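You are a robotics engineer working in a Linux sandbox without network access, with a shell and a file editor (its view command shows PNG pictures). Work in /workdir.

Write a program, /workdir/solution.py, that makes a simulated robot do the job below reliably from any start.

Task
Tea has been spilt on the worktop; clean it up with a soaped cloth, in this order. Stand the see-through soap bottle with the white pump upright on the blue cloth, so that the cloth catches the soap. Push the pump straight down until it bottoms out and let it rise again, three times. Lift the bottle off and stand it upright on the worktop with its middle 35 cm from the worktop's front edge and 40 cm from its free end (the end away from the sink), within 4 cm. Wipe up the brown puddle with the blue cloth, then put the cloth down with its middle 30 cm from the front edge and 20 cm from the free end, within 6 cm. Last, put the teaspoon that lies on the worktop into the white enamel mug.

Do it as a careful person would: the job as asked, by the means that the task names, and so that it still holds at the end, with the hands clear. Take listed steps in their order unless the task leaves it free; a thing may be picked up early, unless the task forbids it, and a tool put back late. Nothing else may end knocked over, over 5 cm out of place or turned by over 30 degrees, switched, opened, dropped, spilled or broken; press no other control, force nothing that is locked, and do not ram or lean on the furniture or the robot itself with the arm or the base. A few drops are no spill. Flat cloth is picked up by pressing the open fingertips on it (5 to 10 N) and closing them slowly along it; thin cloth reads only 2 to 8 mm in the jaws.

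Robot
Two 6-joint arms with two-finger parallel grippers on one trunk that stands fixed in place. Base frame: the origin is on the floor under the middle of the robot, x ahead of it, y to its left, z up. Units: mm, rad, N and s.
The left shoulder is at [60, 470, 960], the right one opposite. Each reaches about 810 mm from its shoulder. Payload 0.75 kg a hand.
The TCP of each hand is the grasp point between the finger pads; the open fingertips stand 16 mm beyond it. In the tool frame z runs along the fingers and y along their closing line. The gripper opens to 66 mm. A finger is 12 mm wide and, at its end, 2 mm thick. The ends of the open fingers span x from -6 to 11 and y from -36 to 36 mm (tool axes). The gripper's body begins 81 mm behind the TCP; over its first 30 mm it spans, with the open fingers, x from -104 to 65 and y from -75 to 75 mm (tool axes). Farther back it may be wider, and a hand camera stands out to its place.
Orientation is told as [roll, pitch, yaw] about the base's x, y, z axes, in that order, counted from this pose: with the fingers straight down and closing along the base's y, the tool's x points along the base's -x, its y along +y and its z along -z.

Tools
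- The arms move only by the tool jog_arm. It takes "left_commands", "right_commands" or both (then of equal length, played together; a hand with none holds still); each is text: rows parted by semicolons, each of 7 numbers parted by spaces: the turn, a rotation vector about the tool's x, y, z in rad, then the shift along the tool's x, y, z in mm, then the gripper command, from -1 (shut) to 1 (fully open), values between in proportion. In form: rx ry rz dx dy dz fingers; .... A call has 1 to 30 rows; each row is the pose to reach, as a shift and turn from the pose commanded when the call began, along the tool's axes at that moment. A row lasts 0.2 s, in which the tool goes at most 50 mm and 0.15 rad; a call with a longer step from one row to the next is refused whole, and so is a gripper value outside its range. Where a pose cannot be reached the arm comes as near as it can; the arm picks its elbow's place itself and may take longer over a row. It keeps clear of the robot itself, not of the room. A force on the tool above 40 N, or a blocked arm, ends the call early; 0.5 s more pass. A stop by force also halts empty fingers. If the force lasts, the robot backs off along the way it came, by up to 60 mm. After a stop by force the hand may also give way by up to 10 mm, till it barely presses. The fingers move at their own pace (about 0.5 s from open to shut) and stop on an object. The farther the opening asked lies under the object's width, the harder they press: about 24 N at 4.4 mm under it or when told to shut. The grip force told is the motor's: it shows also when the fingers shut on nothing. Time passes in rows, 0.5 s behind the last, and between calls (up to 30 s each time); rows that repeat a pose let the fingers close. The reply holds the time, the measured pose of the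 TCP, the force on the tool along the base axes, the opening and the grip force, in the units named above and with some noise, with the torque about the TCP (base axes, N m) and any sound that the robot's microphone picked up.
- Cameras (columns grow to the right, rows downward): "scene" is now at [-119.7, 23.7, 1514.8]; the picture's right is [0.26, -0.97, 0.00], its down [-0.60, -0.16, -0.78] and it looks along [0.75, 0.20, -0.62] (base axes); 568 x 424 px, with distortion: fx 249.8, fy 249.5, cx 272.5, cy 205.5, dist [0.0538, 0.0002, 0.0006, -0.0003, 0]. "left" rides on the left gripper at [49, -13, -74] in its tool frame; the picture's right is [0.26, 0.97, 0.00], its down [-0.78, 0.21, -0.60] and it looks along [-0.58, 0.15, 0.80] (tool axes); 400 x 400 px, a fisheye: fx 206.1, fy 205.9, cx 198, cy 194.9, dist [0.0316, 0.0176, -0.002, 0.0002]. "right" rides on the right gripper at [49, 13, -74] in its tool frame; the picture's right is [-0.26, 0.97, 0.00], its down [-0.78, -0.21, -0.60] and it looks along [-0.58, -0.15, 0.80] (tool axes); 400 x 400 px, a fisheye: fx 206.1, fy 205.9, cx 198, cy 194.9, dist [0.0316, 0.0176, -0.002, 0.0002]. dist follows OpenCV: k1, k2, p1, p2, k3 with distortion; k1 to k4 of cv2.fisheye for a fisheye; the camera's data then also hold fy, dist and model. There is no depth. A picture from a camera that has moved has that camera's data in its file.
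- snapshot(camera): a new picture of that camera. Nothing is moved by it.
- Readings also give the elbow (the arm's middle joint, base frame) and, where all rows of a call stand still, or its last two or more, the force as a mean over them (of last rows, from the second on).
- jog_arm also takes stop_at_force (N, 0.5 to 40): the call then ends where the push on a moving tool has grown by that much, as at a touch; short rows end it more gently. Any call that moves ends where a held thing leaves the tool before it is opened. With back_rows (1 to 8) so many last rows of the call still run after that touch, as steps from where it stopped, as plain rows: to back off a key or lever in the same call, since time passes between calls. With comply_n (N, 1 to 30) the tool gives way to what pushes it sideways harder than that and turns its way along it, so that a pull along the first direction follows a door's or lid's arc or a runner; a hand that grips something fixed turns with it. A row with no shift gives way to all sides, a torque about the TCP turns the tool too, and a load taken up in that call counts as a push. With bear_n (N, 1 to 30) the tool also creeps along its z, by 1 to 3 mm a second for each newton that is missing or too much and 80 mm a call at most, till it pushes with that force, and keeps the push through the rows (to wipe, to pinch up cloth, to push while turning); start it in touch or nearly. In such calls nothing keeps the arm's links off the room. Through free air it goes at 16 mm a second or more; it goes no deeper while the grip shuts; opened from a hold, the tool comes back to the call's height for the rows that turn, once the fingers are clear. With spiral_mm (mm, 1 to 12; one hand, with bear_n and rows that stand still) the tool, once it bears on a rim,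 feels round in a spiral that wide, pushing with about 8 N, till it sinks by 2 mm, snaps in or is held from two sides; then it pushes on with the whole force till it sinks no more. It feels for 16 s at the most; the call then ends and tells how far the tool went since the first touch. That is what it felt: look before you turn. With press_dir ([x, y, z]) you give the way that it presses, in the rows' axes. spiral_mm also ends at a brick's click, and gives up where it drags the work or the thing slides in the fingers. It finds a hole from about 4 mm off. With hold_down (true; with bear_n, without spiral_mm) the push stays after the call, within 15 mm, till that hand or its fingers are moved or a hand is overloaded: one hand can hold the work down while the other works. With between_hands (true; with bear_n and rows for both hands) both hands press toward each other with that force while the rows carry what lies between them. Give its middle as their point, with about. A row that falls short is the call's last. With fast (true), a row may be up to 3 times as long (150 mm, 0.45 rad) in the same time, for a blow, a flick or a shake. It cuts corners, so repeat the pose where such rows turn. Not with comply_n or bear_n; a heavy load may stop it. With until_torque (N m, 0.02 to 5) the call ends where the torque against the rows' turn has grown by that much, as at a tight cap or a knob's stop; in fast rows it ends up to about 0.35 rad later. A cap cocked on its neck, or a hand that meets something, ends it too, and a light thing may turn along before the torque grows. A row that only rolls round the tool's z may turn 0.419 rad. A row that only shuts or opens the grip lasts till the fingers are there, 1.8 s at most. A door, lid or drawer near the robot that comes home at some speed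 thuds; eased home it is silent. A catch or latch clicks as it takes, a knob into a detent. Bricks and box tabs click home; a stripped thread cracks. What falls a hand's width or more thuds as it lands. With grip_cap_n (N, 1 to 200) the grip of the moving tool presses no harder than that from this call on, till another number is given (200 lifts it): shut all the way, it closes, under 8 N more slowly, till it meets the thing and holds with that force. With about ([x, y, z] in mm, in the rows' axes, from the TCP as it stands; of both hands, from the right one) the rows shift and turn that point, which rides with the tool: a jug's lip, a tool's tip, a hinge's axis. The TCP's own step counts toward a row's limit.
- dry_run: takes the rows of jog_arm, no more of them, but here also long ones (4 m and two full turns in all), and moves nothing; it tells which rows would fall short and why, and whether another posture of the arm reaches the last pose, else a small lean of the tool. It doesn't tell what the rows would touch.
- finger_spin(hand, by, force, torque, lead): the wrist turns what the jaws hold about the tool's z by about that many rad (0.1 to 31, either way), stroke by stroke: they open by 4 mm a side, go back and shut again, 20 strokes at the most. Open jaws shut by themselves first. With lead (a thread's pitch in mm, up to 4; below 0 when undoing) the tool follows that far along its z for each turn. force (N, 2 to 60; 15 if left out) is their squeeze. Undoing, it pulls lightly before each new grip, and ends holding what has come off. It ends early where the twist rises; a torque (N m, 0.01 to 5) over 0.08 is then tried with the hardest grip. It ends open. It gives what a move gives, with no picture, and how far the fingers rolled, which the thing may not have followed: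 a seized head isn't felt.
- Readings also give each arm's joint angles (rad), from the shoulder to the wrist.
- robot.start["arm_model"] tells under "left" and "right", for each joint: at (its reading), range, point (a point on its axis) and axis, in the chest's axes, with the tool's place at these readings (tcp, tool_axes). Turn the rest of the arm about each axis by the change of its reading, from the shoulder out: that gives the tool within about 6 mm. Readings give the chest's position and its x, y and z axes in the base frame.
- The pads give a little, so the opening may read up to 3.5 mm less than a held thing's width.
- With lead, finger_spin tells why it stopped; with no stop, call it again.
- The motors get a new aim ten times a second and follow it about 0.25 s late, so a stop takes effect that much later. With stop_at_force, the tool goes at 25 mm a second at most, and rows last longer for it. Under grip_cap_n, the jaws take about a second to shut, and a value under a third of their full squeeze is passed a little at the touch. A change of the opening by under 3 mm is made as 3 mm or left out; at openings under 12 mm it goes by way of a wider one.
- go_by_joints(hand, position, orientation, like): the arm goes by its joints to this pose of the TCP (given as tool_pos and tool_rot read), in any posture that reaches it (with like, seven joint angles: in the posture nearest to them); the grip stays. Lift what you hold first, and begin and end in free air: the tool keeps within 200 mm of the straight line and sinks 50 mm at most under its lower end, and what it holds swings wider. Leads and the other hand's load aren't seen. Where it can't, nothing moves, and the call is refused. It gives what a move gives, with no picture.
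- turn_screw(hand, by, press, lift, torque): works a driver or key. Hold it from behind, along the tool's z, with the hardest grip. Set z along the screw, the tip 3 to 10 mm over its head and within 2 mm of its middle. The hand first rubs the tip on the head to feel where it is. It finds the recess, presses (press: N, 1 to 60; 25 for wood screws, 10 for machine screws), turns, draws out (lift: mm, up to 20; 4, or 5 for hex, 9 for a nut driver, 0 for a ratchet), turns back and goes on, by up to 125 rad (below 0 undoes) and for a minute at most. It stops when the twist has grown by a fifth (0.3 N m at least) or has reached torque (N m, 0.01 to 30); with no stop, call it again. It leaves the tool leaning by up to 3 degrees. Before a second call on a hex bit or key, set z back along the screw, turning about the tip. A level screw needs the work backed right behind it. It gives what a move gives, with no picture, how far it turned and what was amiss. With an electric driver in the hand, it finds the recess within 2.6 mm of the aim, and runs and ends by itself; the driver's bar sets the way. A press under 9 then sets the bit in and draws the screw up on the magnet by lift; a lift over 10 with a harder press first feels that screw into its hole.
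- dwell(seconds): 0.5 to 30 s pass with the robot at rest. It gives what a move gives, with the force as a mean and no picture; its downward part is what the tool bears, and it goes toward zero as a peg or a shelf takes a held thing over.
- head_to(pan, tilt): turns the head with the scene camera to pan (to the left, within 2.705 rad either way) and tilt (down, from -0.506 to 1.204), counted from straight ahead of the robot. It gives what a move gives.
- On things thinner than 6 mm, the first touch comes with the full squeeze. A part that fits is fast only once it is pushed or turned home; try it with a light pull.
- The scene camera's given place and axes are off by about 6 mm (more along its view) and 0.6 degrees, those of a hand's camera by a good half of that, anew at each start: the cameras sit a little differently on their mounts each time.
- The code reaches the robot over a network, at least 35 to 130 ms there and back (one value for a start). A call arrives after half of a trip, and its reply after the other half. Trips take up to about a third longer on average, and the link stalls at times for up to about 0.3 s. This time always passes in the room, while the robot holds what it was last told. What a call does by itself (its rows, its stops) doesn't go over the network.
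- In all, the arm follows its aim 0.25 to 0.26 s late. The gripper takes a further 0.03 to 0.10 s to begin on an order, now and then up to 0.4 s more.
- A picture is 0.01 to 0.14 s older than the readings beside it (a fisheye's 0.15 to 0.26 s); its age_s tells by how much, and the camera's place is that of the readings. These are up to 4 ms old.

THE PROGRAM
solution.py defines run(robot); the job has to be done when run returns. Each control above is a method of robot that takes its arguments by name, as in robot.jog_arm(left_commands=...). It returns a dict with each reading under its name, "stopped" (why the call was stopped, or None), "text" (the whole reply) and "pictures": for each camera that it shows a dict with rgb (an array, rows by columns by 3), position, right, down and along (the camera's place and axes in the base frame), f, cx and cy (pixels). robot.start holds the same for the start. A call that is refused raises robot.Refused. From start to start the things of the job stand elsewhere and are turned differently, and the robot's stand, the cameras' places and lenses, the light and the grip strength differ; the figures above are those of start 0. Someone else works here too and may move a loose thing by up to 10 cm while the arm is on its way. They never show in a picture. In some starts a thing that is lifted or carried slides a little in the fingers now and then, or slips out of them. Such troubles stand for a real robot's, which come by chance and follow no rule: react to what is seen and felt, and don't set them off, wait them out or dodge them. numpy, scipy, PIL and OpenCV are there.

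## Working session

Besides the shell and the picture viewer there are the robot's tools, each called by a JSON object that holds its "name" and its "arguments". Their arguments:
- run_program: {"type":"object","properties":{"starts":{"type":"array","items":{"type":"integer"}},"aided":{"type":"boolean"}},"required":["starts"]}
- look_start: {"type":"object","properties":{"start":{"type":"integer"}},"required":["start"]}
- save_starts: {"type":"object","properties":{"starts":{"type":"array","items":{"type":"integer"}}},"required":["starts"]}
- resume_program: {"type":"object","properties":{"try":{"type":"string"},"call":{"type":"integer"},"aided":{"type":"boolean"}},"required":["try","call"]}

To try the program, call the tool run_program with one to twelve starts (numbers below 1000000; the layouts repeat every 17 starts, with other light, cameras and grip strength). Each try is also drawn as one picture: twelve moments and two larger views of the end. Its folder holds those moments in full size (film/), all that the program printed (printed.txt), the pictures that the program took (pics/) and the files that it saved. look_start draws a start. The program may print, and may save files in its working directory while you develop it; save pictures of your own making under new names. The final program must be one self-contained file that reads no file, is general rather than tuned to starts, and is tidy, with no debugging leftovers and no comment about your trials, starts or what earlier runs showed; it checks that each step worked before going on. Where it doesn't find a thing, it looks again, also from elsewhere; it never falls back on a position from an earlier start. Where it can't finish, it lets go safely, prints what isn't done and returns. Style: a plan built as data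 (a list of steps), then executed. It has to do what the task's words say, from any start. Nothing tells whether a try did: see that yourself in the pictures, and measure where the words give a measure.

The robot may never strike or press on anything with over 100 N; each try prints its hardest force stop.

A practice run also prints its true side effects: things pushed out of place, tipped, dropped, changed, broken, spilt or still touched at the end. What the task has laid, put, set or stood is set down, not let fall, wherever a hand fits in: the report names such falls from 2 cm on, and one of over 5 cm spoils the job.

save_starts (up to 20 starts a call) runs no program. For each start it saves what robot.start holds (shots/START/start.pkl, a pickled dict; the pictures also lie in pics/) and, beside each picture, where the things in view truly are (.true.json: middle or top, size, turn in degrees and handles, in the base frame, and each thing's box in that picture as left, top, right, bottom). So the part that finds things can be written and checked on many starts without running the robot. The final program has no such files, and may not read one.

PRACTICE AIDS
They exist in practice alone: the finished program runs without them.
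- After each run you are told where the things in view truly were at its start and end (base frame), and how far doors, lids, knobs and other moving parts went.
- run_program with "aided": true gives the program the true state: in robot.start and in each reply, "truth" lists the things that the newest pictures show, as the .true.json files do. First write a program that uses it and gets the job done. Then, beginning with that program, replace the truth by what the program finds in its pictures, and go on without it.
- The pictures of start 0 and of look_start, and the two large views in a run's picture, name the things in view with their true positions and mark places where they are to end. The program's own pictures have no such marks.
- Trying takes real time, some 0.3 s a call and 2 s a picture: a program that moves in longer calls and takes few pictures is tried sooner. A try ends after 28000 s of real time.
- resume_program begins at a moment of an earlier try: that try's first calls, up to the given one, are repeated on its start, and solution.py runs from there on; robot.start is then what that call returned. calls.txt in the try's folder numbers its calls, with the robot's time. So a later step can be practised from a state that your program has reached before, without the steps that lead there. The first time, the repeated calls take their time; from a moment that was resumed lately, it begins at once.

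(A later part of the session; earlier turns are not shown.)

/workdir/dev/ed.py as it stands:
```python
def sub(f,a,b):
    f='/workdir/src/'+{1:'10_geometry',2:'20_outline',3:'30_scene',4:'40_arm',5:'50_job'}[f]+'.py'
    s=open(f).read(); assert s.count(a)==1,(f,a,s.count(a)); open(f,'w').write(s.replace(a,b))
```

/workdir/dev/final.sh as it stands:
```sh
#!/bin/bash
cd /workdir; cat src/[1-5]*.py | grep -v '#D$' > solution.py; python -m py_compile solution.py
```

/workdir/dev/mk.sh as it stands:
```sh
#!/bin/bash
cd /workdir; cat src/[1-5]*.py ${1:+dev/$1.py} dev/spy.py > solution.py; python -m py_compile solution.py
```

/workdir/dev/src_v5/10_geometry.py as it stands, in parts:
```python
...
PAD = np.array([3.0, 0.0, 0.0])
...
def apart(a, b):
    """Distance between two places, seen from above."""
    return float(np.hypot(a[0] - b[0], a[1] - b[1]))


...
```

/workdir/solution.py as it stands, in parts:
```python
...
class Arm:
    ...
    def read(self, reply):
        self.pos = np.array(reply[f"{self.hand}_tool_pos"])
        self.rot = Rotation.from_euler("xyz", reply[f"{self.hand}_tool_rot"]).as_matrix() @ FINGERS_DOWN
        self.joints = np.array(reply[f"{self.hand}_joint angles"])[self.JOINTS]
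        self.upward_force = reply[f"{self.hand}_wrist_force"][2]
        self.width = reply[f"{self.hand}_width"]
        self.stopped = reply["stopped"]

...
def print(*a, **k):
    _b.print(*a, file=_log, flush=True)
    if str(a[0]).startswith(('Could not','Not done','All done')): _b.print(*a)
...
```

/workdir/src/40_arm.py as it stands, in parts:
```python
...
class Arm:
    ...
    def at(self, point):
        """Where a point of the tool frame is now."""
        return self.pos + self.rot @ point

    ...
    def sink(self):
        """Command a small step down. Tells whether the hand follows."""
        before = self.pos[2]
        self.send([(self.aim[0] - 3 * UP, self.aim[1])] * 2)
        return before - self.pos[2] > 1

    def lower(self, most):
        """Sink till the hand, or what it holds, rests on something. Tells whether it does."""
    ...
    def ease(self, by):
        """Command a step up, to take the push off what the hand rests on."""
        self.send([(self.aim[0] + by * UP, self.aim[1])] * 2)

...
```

```bash
cd /workdir; for r in 031_start226 031_start219; do echo == $r; awk '/   way/{p=1} /STAT/{print; p=0} p' runs/$r/log.txt | grep -v "TEXT\|snapshot\|head_to" | sed "s/ \+/ /g; s/, / /g" | cut -c1-110 | head -110; done
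```

```text
== 031_start226
 way [-20.19 -2.47 8.24] -21.2
 #36 t62.9 L jog3 [475.1 257.3 1088.9] F [-14.0 1.8 -3.5] w 47.5 
 miss [ 0.21 1.95 -3.1 ]
 #37 t64.0 L jog2 [476.5 257.0 1088.2] F [-8.6 0.3 2.1] w 47.5 
 #38 t65.0 L jog2 [477.9 257.1 1087.8] F [-3.2 -0.2 4.8] w 47.5 
 #39 t66.0 L jog2 [478.3 257.2 1087.1] F [1.2 -2.1 7.4] w 47.5 
 #40 t67.1 L jog2 [476.4 256.6 1083.4] F [-5.1 1.8 -4.3] w 47.5 
bottle fit [ 475.02 254.07 1073.31] [ 0. -3. -142.] 0.33
 way [-12.57 3.24 2.84] -13.0
 #42 t69.1 L jog3 [475.8 254.9 1082.7] F [15.9 -2.7 -0.7] w 47.5 
 miss [ 1.1 0.29 -0.7 ]
 #43 t70.2 L jog2 [475.3 255.0 1081.8] F [13.6 -3.6 1.2] w 47.5 
 #44 t71.2 L jog2 [474.5 255.0 1081.6] F [11.2 -3.3 2.7] w 47.5 
 #45 t72.3 L jog2 [474.0 255.2 1080.3] F [10.4 -3.1 1.7] w 47.5 
 #46 t73.3 L jog2 [473.7 255.1 1080.6] F [6.7 -1.8 4.2] w 47.5 
 #47 t74.4 L jog2 [471.7 254.4 1077.1] F [2.8 0.3 -6.7] w 47.5 
bottle fit [ 474.37 254.36 1074.09] [ 0. -3. -142.] 0.37
 way [-5.64 -1.75 2.49] -5.9
 #49 t76.5 L jog3 [472.7 254.5 1078.3] F [5.8 1.4 -4.8] w 65.5 
 #50 t78.4 L jog6 [408.4 315.6 1075.2] F [14.7 -4.5 -0.7] w 65.5 
 miss [-1.47 -0.76 -0.1 ]
 #51 t85.0 L jog30 [300.1 470.2 1158.1] F [-9.9 -0.6 -14.0] w 65.5 
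 #52 t85.9 L jog1 [300.1 470.5 1158.4] F [-9.9 -1.4 -12.2] w 65.5 
 miss [-0.2 0.4 0.5]
STAT 0 full w 22.7 gap 0.0 moved 2 tilt 0 pump -0.0 Fz 7.4 stops 0 calls 36
 way [-21.76 0.98 2.61] -21.9
 #77 t131.9 L jog3 [464.8 196.8 1101.8] F [-2.6 -0.1 -0.2] w 48.4 
 miss [ 0.21 0.98 -1.3 ]
 #78 t132.9 L jog2 [465.5 196.9 1100.5] F [2.0 -1.8 3.0] w 48.4 
 #79 t134.0 L jog2 [465.4 196.5 1098.6] F [1.2 -1.1 4.9] w 48.4 
 #80 t135.0 L jog2 [464.9 196.8 1097.6] F [1.1 -2.0 5.0] w 48.4 
 #81 t136.1 L jog2 [464.2 196.1 1095.2] F [-4.4 2.6 -5.0] w 48.4 
bottle fit [ 450.68 187.73 1074.18] [ -7. 2. -149.] 0.31
 way [-23.64 16.37 0.89] -24.0
 #83 t138.3 L jog4 [451.6 187.8 1092.6] F [16.5 -5.5 -1.4] w 48.4 
 miss [ 1.1 -0.28 -2.6 ]
 #84 t139.3 L jog2 [451.4 187.9 1091.8] F [12.8 -5.6 0.3] w 48.4 
 #85 t140.4 L jog2 [450.6 188.7 1090.3] F [11.0 -5.0 1.9] w 48.4 
 #86 t141.4 L jog2 [450.0 188.7 1090.4] F [8.3 -3.6 2.8] w 48.4 
 #87 t142.5 L jog2 [448.6 188.6 1088.4] F [2.0 0.9 -7.6] w 48.4 
bottle fit [ 437.82 172.64 1073.1 ] [ -0. -3. -130.] 0.33
 way [-17.02 18.61 7.88] -18.3
 #89 t144.9 L jog5 [437.1 173.9 1088.1] F [15.0 -5.4 -1.5] w 48.4 
 miss [-0.5 0.9 -0.3]
 #90 t145.9 L jog2 [437.1 174.3 1087.6] F [12.2 -5.7 0.6] w 48.4 
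 #91 t147.0 L jog2 [436.7 174.6 1087.3] F [10.1 -5.7 2.2] w 48.4 
 #92 t148.0 L jog2 [435.4 174.6 1086.4] F [7.2 -4.3 3.7] w 48.4 
 #93 t149.1 L jog2 [434.3 174.7 1082.6] F [0.9 0.8 -7.4] w 48.4 
bottle fit [ 436.14 170.54 1074.25] [ 0. -2. -130.] 0.36
 way [-10.58 1.24 5.61] -11.3
 #95 t151.1 L jog3 [436.8 170.4 1084.2] F [-10.0 7.6 -2.5] w 48.4 
 miss [ 0.91 -0.52 1.6 ]
 #96 t152.1 L jog2 [438.1 170.3 1083.4] F [-5.5 2.8 3.3] w 48.4 
 #97 t153.2 L jog2 [438.9 169.5 1082.4] F [-1.6 2.0 5.4] w 48.4 
 #98 t154.2 L jog2 [439.3 169.4 1080.9] F [2.4 -1.6 7.3] w 48.4 
 #99 t155.2 L jog2 [439.5 168.9 1077.7] F [1.8 -1.8 7.3] w 48.4 
 #100 t156.3 L jog2 [439.0 169.1 1074.4] F [1.8 -0.9 8.3] w 48.4 
bottle fit [ 435.44 170.38 1074.06] [ 0. -2. -130.] 0.34
 way [-3.75 1.99 -3.15] -3.3
 #102 t158.6 L jog3 [438.0 168.1 1073.1] F [-1.6 -1.8 5.4] w 66.1 
 #103 t160.4 L jog6 [382.1 238.9 1069.1] F [13.1 -7.7 -1.0] w 66.1 
 miss [-0.67 0.86 -1. ]
 #104 t167.1 L jog30 [301.0 471.0 1155.7] F [0.4 -1.6 -11.0] w 66.1 
 #105 t167.9 L jog1 [301.0 471.1 1156.0] F [1.5 -1.9 -9.7] w 66.1 
 miss [ 0.7 1. -1.9]
STAT 1 early w 23.4 gap 11.0 moved 40 tilt 17 pump -0.0 Fz 8.3 stops 0 calls 40
 way [-23.42 9.22 5.33] -23.3
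 #139 t229.4 L jog4 [492.6 236.7 1089.9] F [16.6 -3.8 -2.2] w 48.4 
 miss [ 1.18 1.38 -3.7 ]
 #140 t230.5 L jog2 [492.4 236.9 1089.6] F [12.4 -4.5 1.6] w 48.4 
 #141 t231.5 L jog2 [491.7 236.9 1088.9] F [10.2 -4.6 1.7] w 48.4 
 #142 t232.6 L jog2 [491.4 237.2 1089.1] F [7.6 -1.9 4.3] w 48.4 
 #143 t233.6 L jog2 [490.6 236.9 1085.9] F [2.1 -0.1 -6.4] w 48.4 
bottle fit [ 490.13 232.29 1073.92] [ 1. -2. -112.] 0.35
 way [-14.79 2.84 4.25] -15.0
 #145 t235.6 L jog3 [489.4 232.1 1088.8] F [-8.4 6.5 -2.2] w 48.4 
 miss [-0.33 -0.28 2.9 ]
 #146 t236.7 L jog2 [490.4 232.6 1089.3] F [-6.8 3.0 2.4] w 48.4 
 #147 t237.8 L jog2 [491.2 232.4 1088.9] F [-3.1 1.5 5.2] w 48.4 
 #148 t238.8 L jog2 [491.6 231.7 1087.4] F [-0.7 -0.7 5.7] w 48.4 
 #149 t239.9 L jog2 [492.6 231.5 1085.4] F [2.3 -1.9 7.4] w 48.4 
 #150 t240.9 L jog2 [491.3 231.6 1082.0] F [2.2 -0.7 8.0] w 48.4 
 #151 t242.0 L jog2 [492.3 231.5 1079.4] F [1.1 -1.3 7.0] w 48.4 
 #152 t243.0 L jog2 [491.7 231.4 1076.2] F [2.5 -1.7 7.4] w 48.4 
 #153 t244.1 L jog2 [491.7 231.5 1073.6] F [1.8 -1.5 7.5] w 48.4 
bottle fit [ 489.63 232.02 1073.86] [ 0. -2. -111.] 0.34
 way [-2.97 1.06 -1.87] -2.7
 #155 t246.3 L jog3 [492.1 231.8 1071.6] F [-0.7 0.7 5.8] w 66.1 
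 #156 t248.2 L jog6 [428.4 294.1 1066.2] F [14.8 -2.2 -0.9] w 66.1 
 miss [ 1.2 0.54 -2.4 ]
 #157 t254.8 L jog30 [307.8 446.6 1143.2] F [1.1 -1.4 -9.2] w 66.1 
 #158 t256.1 L jog3 [299.7 470.7 1155.4] F [0.1 -1.3 -9.2] w 66.1 
 miss [-0.6 0.6 -2.5]
STAT 2 full w 23.4 gap 1.0 moved 7 tilt 1 pump -0.0 Fz 8.0 stops 0 calls 40
 way [-23.84 -1.66 -0.84] -22.9
 #190 t316.8 L jog3 [590.8 96.6 1091.9] F [19.7 -12.6 -2.6] w 47.7 
 miss [-1.44 -2.34 -6.3 ]
 #191 t317.8 L jog2 [590.5 97.0 1091.3] F [18.9 -12.0 -2.6] w 47.7 
 #192 t318.9 L jog2 [589.9 97.5 1089.0] F [19.5 -10.5 -1.4] w 47.5 
 #193 t319.9 L jog2 [590.5 98.1 1089.0] F [17.7 -10.0 -0.5] w 47.5 
 #194 t321.0 L jog2 [589.4 98.8 1085.3] F [0.9 -1.0 -8.0] w 47.5 
bottle fit [ 572.38 61.82 1071.98] [ -1. -3. -115.] 0.3
 way [-9.39 -1.97 3.97] -10.0
 #196 t323.0 L jog3 [592.5 100.0 1085.3] F [-15.9 6.3 -0.3] w 47.5 
 miss [0.32 1.03 0. ]
 #197 t324.0 L jog2 [593.4 99.8 1084.6] F [-11.0 4.0 0.4] w 47.5 
 #198 t325.1 L jog2 [594.0 99.9 1085.7] F [1.0 -0.5 4.7] w 47.5 
 #199 t326.1 L jog2 [594.0 100.1 1084.6] F [2.9 -0.7 5.6] w 47.5 
 #200 t327.1 L jog2 [594.4 100.2 1081.3] F [3.6 -1.0 5.5] w 47.5 
 #201 t328.3 L jog2 [594.6 100.3 1078.0] F [2.8 -1.1 5.3] w 47.5 
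== 031_start219
 way [-19.37 17.86 4.83] -20.1
 #37 t61.8 L jog5 [478.5 199.9 1094.5] F [15.3 -2.9 -1.3] w 48.3 
 miss [ 2.07 1.64 -1.6 ]
 #38 t62.8 L jog2 [478.4 199.9 1094.4] F [12.3 -3.5 1.8] w 48.3 
 #39 t63.7 L jog2 [477.9 200.3 1094.2] F [12.0 -3.6 3.9] w 48.3 
 #40 t64.7 L jog2 [477.2 200.5 1094.1] F [9.8 -4.4 5.0] w 48.3 
 #41 t65.6 L jog2 [474.9 200.0 1093.7] F [3.9 -0.8 -4.1] w 48.3 
bottle fit [ 465.81 189.51 1078.72] [ -0. -4. -150.] 0.34
 way [-17.57 13.72 4.09] -17.9
 #43 t67.5 L jog4 [464.6 189.8 1092.4] F [14.6 -4.5 -0.9] w 48.6 
 miss [-0.88 -0.06 -1.3 ]
 #44 t68.5 L jog2 [464.7 190.2 1092.3] F [12.2 -3.9 0.9] w 48.6 
 #45 t69.4 L jog2 [464.1 190.7 1091.2] F [9.0 -4.0 2.8] w 48.6 
 #46 t70.4 L jog2 [463.7 191.1 1090.7] F [8.1 -3.8 4.5] w 48.6 
 #47 t71.3 L jog2 [461.7 190.8 1090.6] F [0.8 1.3 -7.5] w 48.6 
bottle fit [ 472.24 192.48 1077.96] [ -1. -2. -149.] 0.37
 way [-14.47 -8.98 7.85] -15.6
 #49 t73.4 L jog4 [472.1 190.4 1091.8] F [-11.8 4.6 -2.4] w 48.6 
 miss [ 0.2 -2.44 1.2 ]
 #50 t74.3 L jog2 [474.4 191.3 1089.8] F [-6.8 1.8 2.5] w 48.6 
 #51 t75.3 L jog2 [475.0 191.6 1091.1] F [0.2 -1.9 6.6] w 48.6 
 #52 t76.2 L jog2 [474.1 191.6 1088.2] F [-7.9 3.4 -4.4] w 48.6 
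bottle fit [ 476.84 193.01 1078.59] [ -2. -1. -148.] 0.34
 way [-12.32 -3.09 2.33] -12.6
 #54 t78.1 L jog3 [478.0 194.9 1086.4] F [-8.8 2.8 1.3] w 48.6 
 miss [ 1.52 1.55 -1.8 ]
 #55 t79.0 L jog2 [478.7 194.8 1086.6] F [-5.7 1.0 3.3] w 48.6 
 #56 t80.0 L jog2 [479.7 194.8 1085.8] F [0.5 -1.1 7.1] w 48.6 
 #57 t80.9 L jog2 [479.2 194.6 1083.3] F [0.5 -2.2 7.8] w 48.6 
 #58 t81.9 L jog2 [480.0 194.8 1081.2] F [1.5 -1.2 8.1] w 48.6 
 #59 t82.8 L jog2 [479.5 195.1 1077.7] F [1.5 -0.4 7.2] w 48.6 
bottle fit [ 476.72 194.55 1078.92] [ -1. -0. -148.] 0.37
 way [-2.04 2.44 -1.63] -1.7
 #61 t85.5 L jog3 [480.0 195.8 1077.5] F [1.2 0.7 -1.4] w 66.0 
 #62 t87.3 L jog6 [417.6 261.0 1076.6] F [13.5 -5.6 -2.0] w 66.0 
 miss [-2.46 -0.55 2.1 ]
 #63 t93.8 L jog30 [302.4 470.3 1155.4] F [0.5 -1.3 -8.6] w 66.0 
 #64 t94.8 L jog2 [302.1 471.3 1155.9] F [1.6 -1.6 -9.1] w 66.0 
 miss [ 1.4 1.6 -1.8]
STAT 0 full w 20.4 gap 0.0 moved 13 tilt 4 pump -0.0 Fz 8.1 stops 0 calls 48
 way [-24.29 13.41 1.93] -24.4
 #88 t135.6 L jog4 [470.3 150.6 1103.6] F [16.4 -6.2 -3.2] w 48.6 
 miss [ 0.81 -0.21 -8.5 ]
 #89 t136.5 L jog2 [470.5 151.5 1103.2] F [13.2 -6.9 -0.5] w 48.6 
 #90 t137.5 L jog2 [469.6 152.1 1102.5] F [13.2 -7.4 0.4] w 48.6 
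 #91 t138.4 L jog2 [468.4 151.2 1103.0] F [10.6 -7.9 0.9] w 48.6 
 #92 t139.4 L jog2 [466.5 151.0 1101.4] F [1.4 -0.4 -8.3] w 48.6 
bottle fit [ 451.06 138.9 1079.48] [ -12. 6. -135.] 0.32
 way [-24.87 19.41 3.24] -24.9
 #94 t141.6 L jog5 [450.4 139.8 1101.6] F [14.9 -6.5 -3.7] w 48.6 
 miss [-0.42 0.62 0.2 ]
 #95 t142.6 L jog2 [450.6 140.1 1101.6] F [11.9 -8.2 0.1] w 48.6 
 #96 t143.5 L jog2 [449.7 140.2 1101.6] F [10.8 -7.7 0.4] w 48.6 
 #97 t144.5 L jog2 [449.5 140.7 1101.5] F [9.6 -6.5 1.6] w 48.6 
 #98 t145.4 L jog2 [448.1 140.2 1099.3] F [0.7 1.1 -9.5] w 48.6 
bottle fit [ 437.34 128.26 1078.46] [ -7. 1. -136.] 0.36
 way [-23.5 15.43 5.87] -23.8
 #100 t147.8 L jog5 [438.0 128.4 1100.4] F [14.6 -7.3 -2.6] w 48.3 
 miss [ 0.92 -0.14 1.1 ]
 #101 t148.7 L jog2 [438.0 129.0 1100.2] F [13.2 -7.8 -0.2] w 48.3 
 #102 t149.7 L jog2 [435.9 129.4 1097.6] F [9.9 -7.8 -2.7] w 48.3 
 #103 t150.6 L jog2 [435.0 129.0 1097.5] F [10.4 -8.0 2.0] w 48.3 
 #104 t151.6 L jog2 [433.3 129.5 1096.9] F [0.2 0.1 -9.5] w 48.3 
bottle fit [ 432.07 117.52 1078.06] [ -3. -1. -134.] 0.34
 way [-20.67 7.6 11.41] -21.8
 #106 t153.6 L jog4 [431.5 119.4 1100.0] F [-9.6 10.4 -2.5] w 48.3 
 miss [-0.28 1.6 3.1 ]
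 #107 t154.6 L jog2 [432.3 118.5 1099.1] F [-3.5 4.1 2.1] w 48.3 
 #108 t155.5 L jog2 [432.5 117.8 1098.5] F [-4.2 2.9 4.1] w 48.3 
 #109 t156.5 L jog2 [433.0 117.4 1098.2] F [-0.3 0.4 5.7] w 48.3 
 #110 t157.4 L jog2 [432.5 117.2 1095.6] F [-7.1 6.4 -5.2] w 48.3 
bottle fit [ 431.52 118.63 1077.45] [ -2. 0. -134.] 0.34
 way [-21.21 -0.58 0.75] -21.1
 #112 t159.3 L jog3 [430.8 118.2 1097.2] F [12.6 -10.6 0.9] w 48.3 
 miss [-0.41 -0.71 1.6 ]
 #113 t160.3 L jog2 [430.4 118.9 1096.4] F [12.1 -9.9 1.8] w 48.3 
 #114 t161.2 L jog2 [429.4 119.7 1095.3] F [9.4 -7.3 1.8] w 48.3 
 #115 t162.2 L jog2 [428.8 120.7 1093.6] F [7.4 -7.6 2.6] w 48.3 
 #116 t163.1 L jog2 [428.3 121.2 1093.2] F [5.8 -6.4 4.2] w 48.3 
 #117 t164.1 L jog2 [427.2 120.9 1089.7] F [-1.9 1.3 -8.3] w 48.3 
bottle fit [ 431.53 119.6 1078.61] [ -2. 0. -133.] 0.37
 #119 t166.2 L jog3 [427.8 121.4 1090.4] F [-2.9 0.9 -7.1] w 66.0 
 #120 t167.9 L jog6 [375.4 195.0 1087.5] F [10.8 -9.5 0.3] w 66.0 
 miss [-1.16 0.63 0.1 ]
 #121 t174.5 L jog30 [302.3 470.9 1155.3] F [1.2 -1.3 -10.1] w 66.0 
 #122 t175.2 L jog1 [302.4 471.1 1155.7] F [0.9 -1.9 -9.9] w 66.0 
 miss [ 1.7 1.4 -2. ]
STAT 1 early w 23.4 gap 15.0 moved 63 tilt 16 pump -0.0 Fz 5.7 stops 0 calls 45
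 way [-30.22 1.4 4.61] -30.3
 #159 t236.5 L jog3 [513.2 213.2 1099.7] F [15.0 -9.1 -1.0] w 48.0 
 miss [-1.12 -1.36 -3.4 ]
 #160 t237.5 L jog2 [513.4 213.2 1100.3] F [9.4 -5.3 0.9] w 48.0 
 #161 t238.4 L jog2 [512.2 213.6 1097.9] F [11.4 -6.5 1.3] w 48.0 
 #162 t239.4 L jog2 [511.8 214.1 1096.8] F [7.5 -4.5 3.2] w 48.0 
 #163 t240.3 L jog2 [511.2 214.5 1095.0] F [8.9 -4.4 3.7] w 48.0 
 #164 t241.3 L jog2 [511.1 214.6 1095.1] F [6.4 -4.1 5.3] w 48.0 
 #165 t242.2 L jog2 [509.9 213.9 1093.5] F [-3.6 2.1 -5.6] w 48.0 
bottle fit [ 515.57 212.28 1075.87] [ -5. -3. -114.] 0.27
 way [-19.01 -0.86 9.41] -20.5
 #167 t244.2 L jog3 [516.0 211.5 1094.1] F [-12.3 4.6 -1.4] w 48.0 
 miss [ 0.68 -1.59 0.6 ]
 #168 t245.1 L jog2 [517.1 211.2 1093.2] F [-9.3 2.6 1.4] w 48.0 
 #169 t246.1 L jog2 [518.7 212.1 1093.4] F [-1.1 0.1 5.0] w 48.0 
 #170 t247.0 L jog2 [518.5 212.2 1091.3] F [0.1 -2.7 6.7] w 48.0 
 #171 t248.0 L jog2 [518.2 212.3 1087.5] F [0.9 -2.7 5.5] w 48.0 
 #172 t248.9 L jog2 [518.1 212.4 1084.4] F [1.0 -2.0 6.3] w 48.0 
 #173 t249.9 L jog2 [518.9 212.4 1082.0] F [1.9 -2.5 5.9] w 48.0 
 #174 t250.8 L jog2 [518.6 213.2 1079.4] F [2.3 -1.6 4.9] w 48.0 
 #175 t251.8 L jog2 [518.1 213.4 1076.2] F [2.7 -1.5 7.1] w 48.0 
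bottle fit [ 513.12 216.28 1077.16] [ -5. -3. -113.] 0.33
```

```bash
cd /workdir/dev; cp -r ../src src_v6; python - <<'E'
from ed import sub
sub(5,'''    if fit < 0.22 or apart(collar, guesses[0]) > 15 + 2 * doubt:
''','''    if fit < 0.22 or apart(collar, guesses[0]) > 15 + 2 * doubt or abs(collar[2] - guesses[0][2]) > 55:
''')
sub(5,'''                if arm.lower(arm.at(PAD)[2] - collar[2] - 4):
                    arm.ease(8)
''','''                arm.feel_down(arm.at(PAD)[2] - collar[2] - 4, 9)
''')
sub(4,'''    def bear(self, force, shifts, grip=None):
''','''    def feel_down(self, by, force):
        """Sink by so much, but ease off where the hand halts against more than a force."""
        floor = self.pos[2] - by
        for _ in range(int(by / 3) + 7):
            if self.pos[2] <= floor:
                return
            if not self.sink() and self.upward_force > force:
                break
        self.ease(10)

    def bear(self, force, shifts, grip=None):
''')
E
grep -n "ease" ../src/*.py; ./mk.sh e12
```

```text
../src/40_arm.py:169:    def ease(self, by):
../src/40_arm.py:174:        """Sink by so much, but ease off where the hand halts against more than a force."""
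../src/40_arm.py:181:        self.ease(10)
../src/50_job.py:471:    arm.ease(11)
```

{"name": "run_program", "arguments": {"starts": [226,219,44,218], "aided": true}}

```text
start 226: the program ran to its end; ended at 416 s after 250 calls; force stops 0; side effects: none; picture: runs/032_start226/film.png
truly, at the start (base frame, mm): soap pump bottle middle [450.0, 20.0, 991.0], turned 90.0 degrees; microfibre cloth middle [446.0, 241.0, 913.0], its own corners [[589.0, 115.0, 913.0], [575.0, 374.0, 913.0], [312.0, 363.0, 913.0], [327.0, 104.0, 914.0]], 100% lying open; soap pump middle [441.0, 20.0, 1104.0], slid to -0.0 (shut 0.0, open 13.0); left sink unit worktop top [588.0, 93.0, 910.0], turned -90.0 degrees; teaspoon middle [320.0, -161.0, 917.0], turned 59.0 degrees; enamel mug middle [559.0, -152.0, 950.0], turned 162.0 degrees
truly, at the end (base frame, mm): soap pump bottle middle [625.0, 70.0, 991.0], turned 153.0 degrees; microfibre cloth middle [446.0, 241.0, 913.0], its own corners [[589.0, 115.0, 913.0], [575.0, 375.0, 913.0], [312.0, 363.0, 913.0], [327.0, 104.0, 914.0]], 100% lying open; soap pump middle [621.0, 62.0, 1104.0], slid to -0.0 (shut 0.0, open 13.0); left sink unit worktop top [588.0, 93.0, 910.0], turned -90.0 degrees; teaspoon middle [320.0, -161.0, 917.0], turned 59.0 degrees; enamel mug middle [559.0, -152.0, 950.0], turned 162.0 degrees
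truly, parts that move: soap pump slides from 0 (shut) to 13 (open) mm: -0 at the start, -0 to -0 on the way, -0 at the end; glass cleaner trigger turns from 0 (shut) to 20 (open) degrees: -0 at the start, -0 to -0 on the way, -0 at the end

start 219: the program ran to its end; ended at 412 s after 268 calls; force stops 0; side effects: none; picture: runs/032_start219/film.png
truly, at the start (base frame, mm): soap pump bottle middle [450.0, -30.0, 991.0], turned 90.0 degrees; microfibre cloth middle [446.0, 191.0, 913.0], its own corners [[589.0, 65.0, 913.0], [575.0, 324.0, 913.0], [312.0, 313.0, 913.0], [327.0, 54.0, 914.0]], 100% lying open; soap pump middle [441.0, -30.0, 1104.0], slid to -0.0 (shut 0.0, open 13.0); left sink unit worktop top [588.0, 43.0, 910.0], turned -90.0 degrees; teaspoon middle [387.0, -112.0, 917.0], turned -11.0 degrees; enamel mug middle [552.0, -223.0, 950.0], turned -162.0 degrees
truly, at the end (base frame, mm): soap pump bottle middle [631.0, 20.0, 991.0], turned 167.0 degrees; microfibre cloth middle [446.0, 191.0, 913.0], its own corners [[589.0, 65.0, 913.0], [575.0, 324.0, 913.0], [312.0, 313.0, 913.0], [327.0, 54.0, 914.0]], 100% lying open; soap pump middle [629.0, 11.0, 1104.0], slid to -0.0 (shut 0.0, open 13.0); left sink unit worktop top [588.0, 43.0, 910.0], turned -90.0 degrees; teaspoon middle [387.0, -112.0, 917.0], turned -11.0 degrees; enamel mug middle [552.0, -223.0, 950.0], turned -162.0 degrees
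truly, parts that move: soap pump slides from 0 (shut) to 13 (open) mm: -0 at the start, -0 to -0 on the way, -0 at the end; glass cleaner trigger turns from 0 (shut) to 20 (open) degrees: -0 at the start, -0 to -0 on the way, -0 at the end

start 44: the program ran to its end; ended at 436 s after 281 calls; force stops 0; side effects: none; picture: runs/032_start44/film.png
truly, at the start (base frame, mm): soap pump bottle middle [450.0, 20.0, 991.0], turned 90.0 degrees; microfibre cloth middle [446.0, 241.0, 913.0], its own corners [[589.0, 115.0, 913.0], [575.0, 374.0, 913.0], [312.0, 363.0, 913.0], [327.0, 104.0, 914.0]], 100% lying open; soap pump middle [441.0, 20.0, 1104.0], slid to -0.0 (shut 0.0, open 13.0); left sink unit worktop top [588.0, 93.0, 910.0], turned -90.0 degrees; teaspoon middle [377.0, -199.0, 917.0], turned -54.0 degrees; enamel mug middle [538.0, -123.0, 950.0], turned -173.0 degrees
truly, at the end (base frame, mm): soap pump bottle middle [623.0, 77.0, 991.0], turned -175.0 degrees; microfibre cloth middle [446.0, 241.0, 913.0], its own corners [[589.0, 115.0, 913.0], [575.0, 374.0, 913.0], [312.0, 363.0, 913.0], [327.0, 104.0, 914.0]], 100% lying open; soap pump middle [624.0, 68.0, 1104.0], slid to -0.0 (shut 0.0, open 13.0); left sink unit worktop top [588.0, 93.0, 910.0], turned -90.0 degrees; teaspoon middle [377.0, -199.0, 917.0], turned -54.0 degrees; enamel mug middle [538.0, -123.0, 950.0], turned -173.0 degrees
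truly, parts that move: soap pump slides from 0 (shut) to 13 (open) mm: -0 at the start, -0 to -0 on the way, -0 at the end; glass cleaner trigger turns from 0 (shut) to 20 (open) degrees: -0 at the start, -0 to -0 on the way, -0 at the end

start 218: the program ran to its end; ended at 419 s after 269 calls; force stops 0; side effects: none; picture: runs/032_start218/film.png
truly, at the start (base frame, mm): soap pump bottle middle [500.0, 70.0, 991.0], turned 90.0 degrees; microfibre cloth middle [496.0, 291.0, 913.0], its own corners [[639.0, 165.0, 913.0], [625.0, 424.0, 913.0], [362.0, 413.0, 913.0], [377.0, 154.0, 914.0]], 100% lying open; soap pump middle [491.0, 70.0, 1104.0], slid to -0.0 (shut 0.0, open 13.0); left sink unit worktop top [638.0, 143.0, 910.0], turned -90.0 degrees; teaspoon middle [396.0, -146.0, 917.0], turned 136.0 degrees; enamel mug middle [600.0, -119.0, 950.0], turned -98.0 degrees
truly, at the end (base frame, mm): soap pump bottle middle [690.0, 117.0, 991.0], turned -178.0 degrees; microfibre cloth middle [496.0, 291.0, 913.0], its own corners [[639.0, 165.0, 913.0], [625.0, 424.0, 913.0], [362.0, 413.0, 913.0], [377.0, 154.0, 914.0]], 100% lying open; soap pump middle [691.0, 108.0, 1104.0], slid to -0.0 (shut 0.0, open 13.0); left sink unit worktop top [638.0, 143.0, 910.0], turned -90.0 degrees; teaspoon middle [396.0, -146.0, 917.0], turned 136.0 degrees; enamel mug middle [600.0, -119.0, 950.0], turned -98.0 degrees
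truly, parts that move: soap pump slides from 0 (shut) to 13 (open) mm: -0 at the start, -0 to -0 on the way, -0 at the end; glass cleaner trigger turns from 0 (shut) to 20 (open) degrees: -0 at the start, -0 to -0 on the way, -0 at the end
```

```bash
cd /workdir; for s in 226 219 44 218; do echo == $s; grep "STAT\|   way\|Could" runs/032_start$s/log.txt | cut -c1-130; done
```

```text
== 226
   way [-19.62  -1.62   7.83] -20.6
   way [-1.83  6.39 -0.98] -2.1
STAT 0 full  w 22.7 gap 0.0 moved 2 tilt 0 pump -0.0 Fz 8.1 stops 0 calls 34
   way [-27.09   5.69  -1.82] -26.4
   way [-6.57 -3.43  3.74] -7.1
STAT 1 early w 23.2 gap 12.0 moved 30 tilt 19 pump -0.0 Fz 10.0 stops 0 calls 31
   way [-22.89  -2.44   5.76] -23.4
   way [-15.35  11.59  -0.57] -14.0
   way [ 0.19 -3.1   2.77] -0.3
STAT 2 full  w 23.2 gap 1.0 moved 4 tilt 4 pump -0.0 Fz 9.4 stops 0 calls 43
   way [-26.31  16.12   2.69] -27.2
   way [-15.9   14.55  11.72] -17.4
   way [-2.69  2.   -1.84] -2.6
STAT 3 early w 24.7 gap 10.0 moved 21 tilt 8 pump -0.0 Fz 6.9 stops 0 calls 43
   way [-22.98   0.15   5.22] -23.5
   way [-2.88  5.37  1.58] -3.4
STAT 4 full  w 24.1 gap 0.0 moved 1 tilt 0 pump -0.0 Fz 5.8 stops 0 calls 30
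== 219
   way [-20.24   9.43   5.59] -20.9
   way [-2.87 -3.45  1.31] -3.0
STAT 0 full  w 22.5 gap 0.0 moved 4 tilt 1 pump -0.0 Fz 6.7 stops 0 calls 36
   way [-26.23  19.89  -0.74] -26.0
   way [-23.31  18.35   0.79] -23.0
   way [-18.18  18.02   9.17] -18.0
   way [-2.   -3.52 -2.47] -2.1
STAT 1 early w 23.1 gap 12.0 moved 66 tilt 20 pump -0.0 Fz 10.7 stops 0 calls 49
   way [-25.23  11.12   1.32] -25.1
   way [ 3.19 -6.    5.32] 2.6
STAT 2 full  w 23.7 gap 0.0 moved 9 tilt 1 pump -0.0 Fz 7.7 stops 0 calls 37
   way [-29.95  15.58   8.2 ] -30.7
   way [-17.15  19.95  11.04] -18.0
   way [-4.09  1.52 -2.98] -3.9
STAT 3 early w 24.0 gap 14.0 moved 47 tilt 17 pump -0.0 Fz 6.1 stops 0 calls 45
   way [-30.13   3.22  14.28] -33.1
   way [-1.65 -2.23 -0.39] -1.3
STAT 4 full  w 25.8 gap 0.0 moved 1 tilt 0 pump -0.0 Fz 7.7 stops 0 calls 32
== 44
   way [-20.91   0.28   5.28] -21.5
   way [ 0.18 -0.14 -5.07] 1.1
STAT 0 full  w 22.4 gap 1.0 moved 1 tilt 0 pump -0.0 Fz 7.6 stops 0 calls 33
   way [-25.65  15.54  -0.75] -25.3
   way [-18.65  20.68   9.61] -18.7
   way [6.58 0.1  3.18] 6.3
STAT 1 early w 22.8 gap 10.0 moved 42 tilt 18 pump -0.0 Fz 9.7 stops 0 calls 42
   way [-22.6  -10.17   5.46] -23.1
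   way [-1.38  2.25 -4.24] -0.9
STAT 2 full  w 23.2 gap 0.0 moved 8 tilt 0 pump -0.0 Fz 8.0 stops 0 calls 33
   way [-29.62  13.36   5.39] -30.0
   way [-9.77 -3.03  6.27] -10.3
   way [-10.33   3.31   1.04] -10.3
   way [-10.23  -2.76   4.36] -10.5
   way [-12.37  17.29   9.04] -11.5
STAT 3 early w 23.8 gap 12.0 moved 56 tilt 18 pump -0.0 Fz 10.1 stops 0 calls 71
   way [-26.4    5.99  -3.09] -24.0
   way [-1.77 -5.32  0.83] -2.3
STAT 4 full  w 23.4 gap 2.0 moved 5 tilt 0 pump -0.0 Fz 4.7 stops 0 calls 33
== 218
   way [-18.31  12.86   5.05] -19.8
   way [-13.74  -8.63  -4.42] -11.1
   way [ 0.95 -5.38  9.  ] -0.9
   way [-3.38 -4.81  1.41] -3.2
STAT 0 full  w 24.7 gap 1.0 moved 2 tilt 6 pump -0.0 Fz 8.9 stops 0 calls 53
   way [-23.9   19.22   1.66] -24.1
   way [-14.67  12.     2.48] -15.0
   way [ 0.41 -5.65  2.46] 0.0
STAT 1 early w 25.9 gap 15.0 moved 33 tilt 17 pump -0.0 Fz 7.4 stops 0 calls 43
   way [-23.36  -1.11   4.52] -23.7
   way [-1.42 -0.9   3.1 ] -2.1
STAT 2 full  w 26.4 gap 0.0 moved 2 tilt 0 pump -0.0 Fz 6.2 stops 0 calls 32
   way [-37.11  -1.63  10.99] -38.6
   way [-2.94 -4.75 -4.16] -2.1
STAT 3 early w 27.1 gap 13.0 moved 4 tilt 3 pump -0.0 Fz 5.6 stops 0 calls 35
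   way [-24.36   0.39   0.97] -24.3
   way [-2.69 -3.72  0.23] -2.8
STAT 4 full  w 26.0 gap 0.0 moved 1 tilt 0 pump -0.0 Fz 7.4 stops 0 calls 36
```

```bash
cd /workdir; awk '/STAT 2/{q=1} q&&/   way/{p=1} /STAT 3/{print; exit} p' runs/032_start44/log.txt | grep -v "TEXT\|snapshot\|head_to" | sed "s/ \+/ /g; s/, / /g" | cut -c1-110; awk '/   way/{p=1} /STAT 0/{print; exit} p' runs/032_start218/log.txt | grep -v "TEXT\|snapshot\|head_to" | sed "s/ \+/ /g; s/, / /g" | cut -c1-110
```

```text
 way [-29.62 13.36 5.39] -30.0
 #181 t301.2 L jog4 [585.8 72.6 1098.7] F [20.3 -11.8 -2.9] w 47.8 
 miss [-0.06 -0.45 -6.1 ]
 #182 t302.1 L jog2 [585.9 73.0 1098.7] F [18.3 -12.5 -1.5] w 47.8 
 #183 t303.1 L jog2 [586.0 73.7 1097.6] F [14.9 -10.5 -0.4] w 47.8 
 #184 t304.1 L jog2 [585.4 73.9 1097.0] F [14.7 -11.0 0.8] w 47.8 
 #185 t305.1 L jog2 [584.5 74.1 1094.3] F [13.8 -10.6 0.8] w 47.8 
 #186 t306.1 L jog2 [584.4 74.4 1094.4] F [13.2 -8.9 1.7] w 47.8 
 #187 t307.0 L jog2 [584.2 74.9 1093.3] F [11.0 -7.9 1.3] w 47.8 
 #188 t308.0 L jog2 [583.6 75.1 1092.5] F [11.5 -8.4 1.8] w 47.8 
 #189 t308.9 L jog2 [583.0 75.4 1090.9] F [10.9 -7.7 2.9] w 47.8 
 #190 t309.9 L jog2 [582.5 75.5 1090.6] F [8.7 -6.5 3.0] w 47.8 
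 #191 t310.9 L jog2 [582.7 75.7 1091.1] F [6.0 -4.8 4.2] w 47.8 
 #192 t311.9 L jog2 [581.9 75.7 1089.1] F [2.9 -3.6 5.4] w 47.8 
 #193 t312.8 L jog2 [581.7 76.0 1088.8] F [4.4 -4.1 6.6] w 47.8 
 #194 t313.8 L jog2 [580.9 76.4 1087.3] F [2.3 -3.6 6.4] w 47.8 
 #195 t314.8 L jog2 [580.2 75.5 1085.1] F [-9.6 5.8 -2.5] w 47.8 
bottle fit [ 574.1 37.01 1074.77] [ -1. -1. -105.] 0.4
 way [-9.77 -3.03 6.27] -10.3
 #197 t316.7 L jog3 [587.1 75.4 1085.9] F [-18.2 10.1 0.6] w 47.8 
 miss [1.23 2.39 0.8 ]
 #198 t317.7 L jog2 [587.9 75.3 1085.9] F [-15.7 8.5 2.9] w 47.8 
 #199 t318.6 L jog2 [588.5 75.4 1086.0] F [-7.3 2.6 5.0] w 47.8 
 #200 t319.6 L jog2 [589.0 75.5 1086.3] F [-0.6 -1.7 7.1] w 47.8 
 #201 t320.6 L jog2 [589.4 75.4 1086.2] F [-2.3 -0.4 7.5] w 47.8 
 #202 t321.6 L jog2 [589.4 75.6 1086.1] F [1.7 -2.3 10.1] w 47.8 
 #203 t322.5 L jog2 [588.5 75.4 1085.1] F [-6.5 5.1 1.0] w 47.8 
bottle fit [ 575.51 36.52 1074.62] [ -1. -1. -104.] 0.39
 way [-10.33 3.31 1.04] -10.3
 #205 t324.4 L jog3 [586.4 74.9 1085.4] F [17.1 -10.3 -0.3] w 47.6 
 miss [0.56 1.96 0.3 ]
 #206 t325.3 L jog2 [585.0 73.6 1086.1] F [13.3 -8.3 1.0] w 47.8 
 #207 t326.3 L jog2 [584.3 73.1 1086.1] F [13.9 -8.0 1.0] w 47.8 
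 #208 t327.3 L jog2 [584.0 73.3 1085.6] F [12.8 -8.6 2.1] w 47.8 
 #209 t328.4 L jog2 [583.7 73.7 1085.5] F [13.0 -8.7 4.3] w 47.6 
 #210 t329.4 L jog2 [583.6 74.1 1085.5] F [11.3 -7.3 4.1] w 47.8 
 #211 t330.3 L jog2 [583.1 74.1 1085.4] F [12.8 -8.8 6.3] w 47.6 
 #212 t331.3 L jog2 [583.0 74.2 1085.6] F [8.6 -6.0 6.5] w 47.6 
 #213 t332.3 L jog2 [582.9 74.4 1085.7] F [6.2 -3.9 7.1] w 47.6 
 #214 t333.2 L jog2 [582.3 74.5 1085.5] F [6.4 -3.7 8.1] w 47.6 
 #215 t334.2 L jog2 [581.6 74.6 1085.3] F [0.7 1.0 0.8] w 47.6 
bottle fit [ 572.27 38.81 1075.73] [ -2. -2. -105.] 0.38
 way [-10.23 -2.76 4.36] -10.5
 #217 t336.2 L jog3 [585.4 72.0 1085.5] F [-17.8 10.8 0.7] w 47.8 
 miss [-0.47 -0.82 0.2 ]
 #218 t337.1 L jog2 [585.9 71.7 1085.5] F [-16.8 9.6 3.1] w 47.8 
 #219 t338.1 L jog2 [586.6 71.5 1085.6] F [-10.7 5.8 4.8] w 47.8 
 #220 t339.1 L jog2 [587.0 71.5 1085.8] F [-4.4 3.2 7.2] w 47.8 
 #221 t340.1 L jog2 [587.4 71.3 1085.7] F [-2.1 1.6 9.2] w 47.8 
 #222 t341.0 L jog2 [587.1 70.4 1085.4] F [-10.8 7.0 0.7] w 47.8 
bottle fit [ 578.26 52.54 1076.94] [ -7. 0. -65.] 0.22
 way [-12.37 17.29 9.04] -11.5
 #224 t343.3 L jog5 [578.7 52.3 1088.3] F [-13.8 12.4 2.0] w 47.6 
 miss [ 0.62 -0.17 2.9 ]
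 #225 t344.3 L jog2 [579.3 52.4 1088.3] F [-11.6 9.4 4.4] w 47.6 
 #226 t345.3 L jog2 [579.4 52.2 1088.4] F [-1.3 2.6 7.2] w 47.6 
 #227 t346.3 L jog2 [579.6 51.9 1088.4] F [0.9 0.8 8.8] w 47.6 
 #228 t347.3 L jog2 [579.9 51.5 1088.4] F [2.7 -0.5 9.7] w 47.6 
 #229 t348.2 L jog2 [579.3 50.7 1087.8] F [-5.9 6.0 1.8] w 47.8 
bottle fit [ 575.74 52.15 1066.48] [ -8. -0. -27.] 0.2
 #231 t351.2 L jog3 [579.6 50.8 1087.9] F [-1.9 1.5 -1.9] w 65.6 
 #232 t352.9 L jog6 [524.9 121.8 1080.9] F [16.0 -10.7 -2.0] w 65.6 
 miss [-0.63 -0.95 -4. ]
 #233 t359.5 L jog30 [301.4 469.4 1156.3] F [2.0 -1.8 -9.1] w 65.6 
 #234 t360.5 L jog2 [300.9 470.1 1156.9] F [0.5 -1.4 -9.0] w 65.6 
 miss [ 0.6 -0.3 -0.9]
STAT 3 early w 23.8 gap 12.0 moved 56 tilt 18 pump -0.0 Fz 10.1 stops 0 calls 71
 way [-18.31 12.86 5.05] -19.8
 #40 t69.7 L jog4 [531.7 309.4 1095.0] F [16.1 0.1 0.0] w 47.5 
 miss [ 1.67 -0.95 -5.6 ]
 #41 t70.7 L jog2 [531.4 309.3 1094.8] F [14.5 -1.1 -0.4] w 47.6 
 #42 t71.7 L jog2 [530.4 309.6 1093.2] F [13.5 -2.2 0.5] w 47.7 
 #43 t72.7 L jog2 [529.9 309.8 1091.7] F [12.5 -1.3 -0.3] w 47.7 
 #44 t73.7 L jog2 [529.4 310.2 1090.3] F [14.7 -2.3 2.8] w 47.9 
 #45 t74.7 L jog2 [529.2 310.2 1090.2] F [12.3 -1.5 3.9] w 47.9 
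 #46 t75.7 L jog2 [529.0 310.5 1090.0] F [12.3 -2.2 4.5] w 48.0 
 #47 t76.7 L jog2 [528.7 310.4 1089.9] F [10.9 -2.1 5.8] w 48.0 
 #48 t77.6 L jog2 [528.5 310.3 1089.9] F [8.6 -2.3 6.0] w 48.0 
 #49 t78.6 L jog2 [528.1 310.5 1089.8] F [7.8 -1.7 8.4] w 48.1 
 #50 t79.6 L jog2 [527.7 310.5 1089.3] F [7.9 -2.0 8.9] w 48.2 
 #51 t80.6 L jog2 [526.6 310.0 1090.0] F [1.3 0.6 0.5] w 48.2 
bottle fit [ 525.97 321.87 1081.75] [ -2. -5. -129.] 0.28
 way [-13.74 -8.63 -4.42] -11.1
 #53 t82.8 L jog4 [524.9 323.2 1092.3] F [14.5 -4.1 0.8] w 47.7 
 miss [-0.5 0.64 2.3 ]
 #54 t83.8 L jog2 [524.2 323.7 1091.4] F [13.5 -2.9 0.5] w 47.7 
 #55 t84.7 L jog2 [523.2 324.7 1089.1] F [11.3 -2.0 0.6] w 47.7 
 #56 t85.7 L jog2 [522.6 325.2 1087.8] F [11.4 -0.7 2.2] w 47.7 
 #57 t86.7 L jog2 [522.4 324.8 1087.6] F [9.0 0.6 2.2] w 47.7 
 #58 t87.7 L jog2 [522.5 325.0 1087.1] F [5.9 -1.5 3.5] w 47.7 
 #59 t88.7 L jog2 [522.0 325.3 1085.8] F [4.0 -0.9 4.8] w 47.7 
 #60 t89.7 L jog2 [520.9 325.3 1083.6] F [2.6 -1.4 5.6] w 47.7 
 #61 t90.7 L jog2 [520.7 325.2 1083.3] F [-0.5 0.0 7.0] w 47.7 
 #62 t91.7 L jog2 [520.2 325.2 1080.3] F [0.7 -0.8 6.0] w 47.7 
bottle fit [ 531.15 323.92 1082.3 ] [ -1. -2. -131.] 0.35
 way [ 0.95 -5.38 9. ] -0.9
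 #64 t93.9 L jog4 [530.7 323.9 1082.6] F [-12.0 0.3 -0.9] w 47.7 
 miss [ 0.03 -0.68 2.3 ]
bottle fit [ 534.53 327.15 1082.34] [ -2. -2. -130.] 0.36
 way [-3.38 -4.81 1.41] -3.2
 #66 t96.1 L jog3 [531.5 324.2 1084.0] F [-7.3 -1.2 2.4] w 65.7 
 #67 t97.9 L jog6 [456.7 370.0 1078.4] F [14.4 -2.0 -1.3] w 65.7 
 miss [-1.89 -2.17 -2.6 ]
 #68 t104.5 L jog30 [303.1 472.6 1158.8] F [2.9 0.3 -7.7] w 65.7 
 #69 t105.3 L jog1 [303.1 472.7 1159.0] F [3.3 1.0 -5.9] w 65.7 
 miss [ 2.8 2.8 -0.1]
STAT 0 full w 24.7 gap 1.0 moved 2 tilt 6 pump -0.0 Fz 8.9 stops 0 calls 53
```

```bash
cd /workdir; dev/final.sh; awk 'length>120{print FILENAME": "FNR}' solution.py; grep -n "print(" solution.py; wc -l solution.py; python -m pyflakes solution.py 2>&1 | head; python - <<'E'
import ast,re
s=open('/workdir/solution.py').read(); t=ast.parse(s)
names=[n.name for n in ast.walk(t) if isinstance(n,(ast.FunctionDef,ast.ClassDef))]
names+=[x.id for n in t.body if isinstance(n,ast.Assign) for tt in n.targets for x in ast.walk(tt) if isinstance(x,ast.Name)]
for n in set(names):
    if len(re.findall(r'\b'+n+r'\b',s))<2: print('unused',n)
E
cp solution.py dev/final_v3.py
```

```text
1232:            print(f"Could not {step.name}: {trouble}")
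1244:            print("Not done: " + "; ".join(left.name for left in PLAN[index:]))
1246:    print("All done.")
1246 solution.py
python3.13: No module named pyflakes
```

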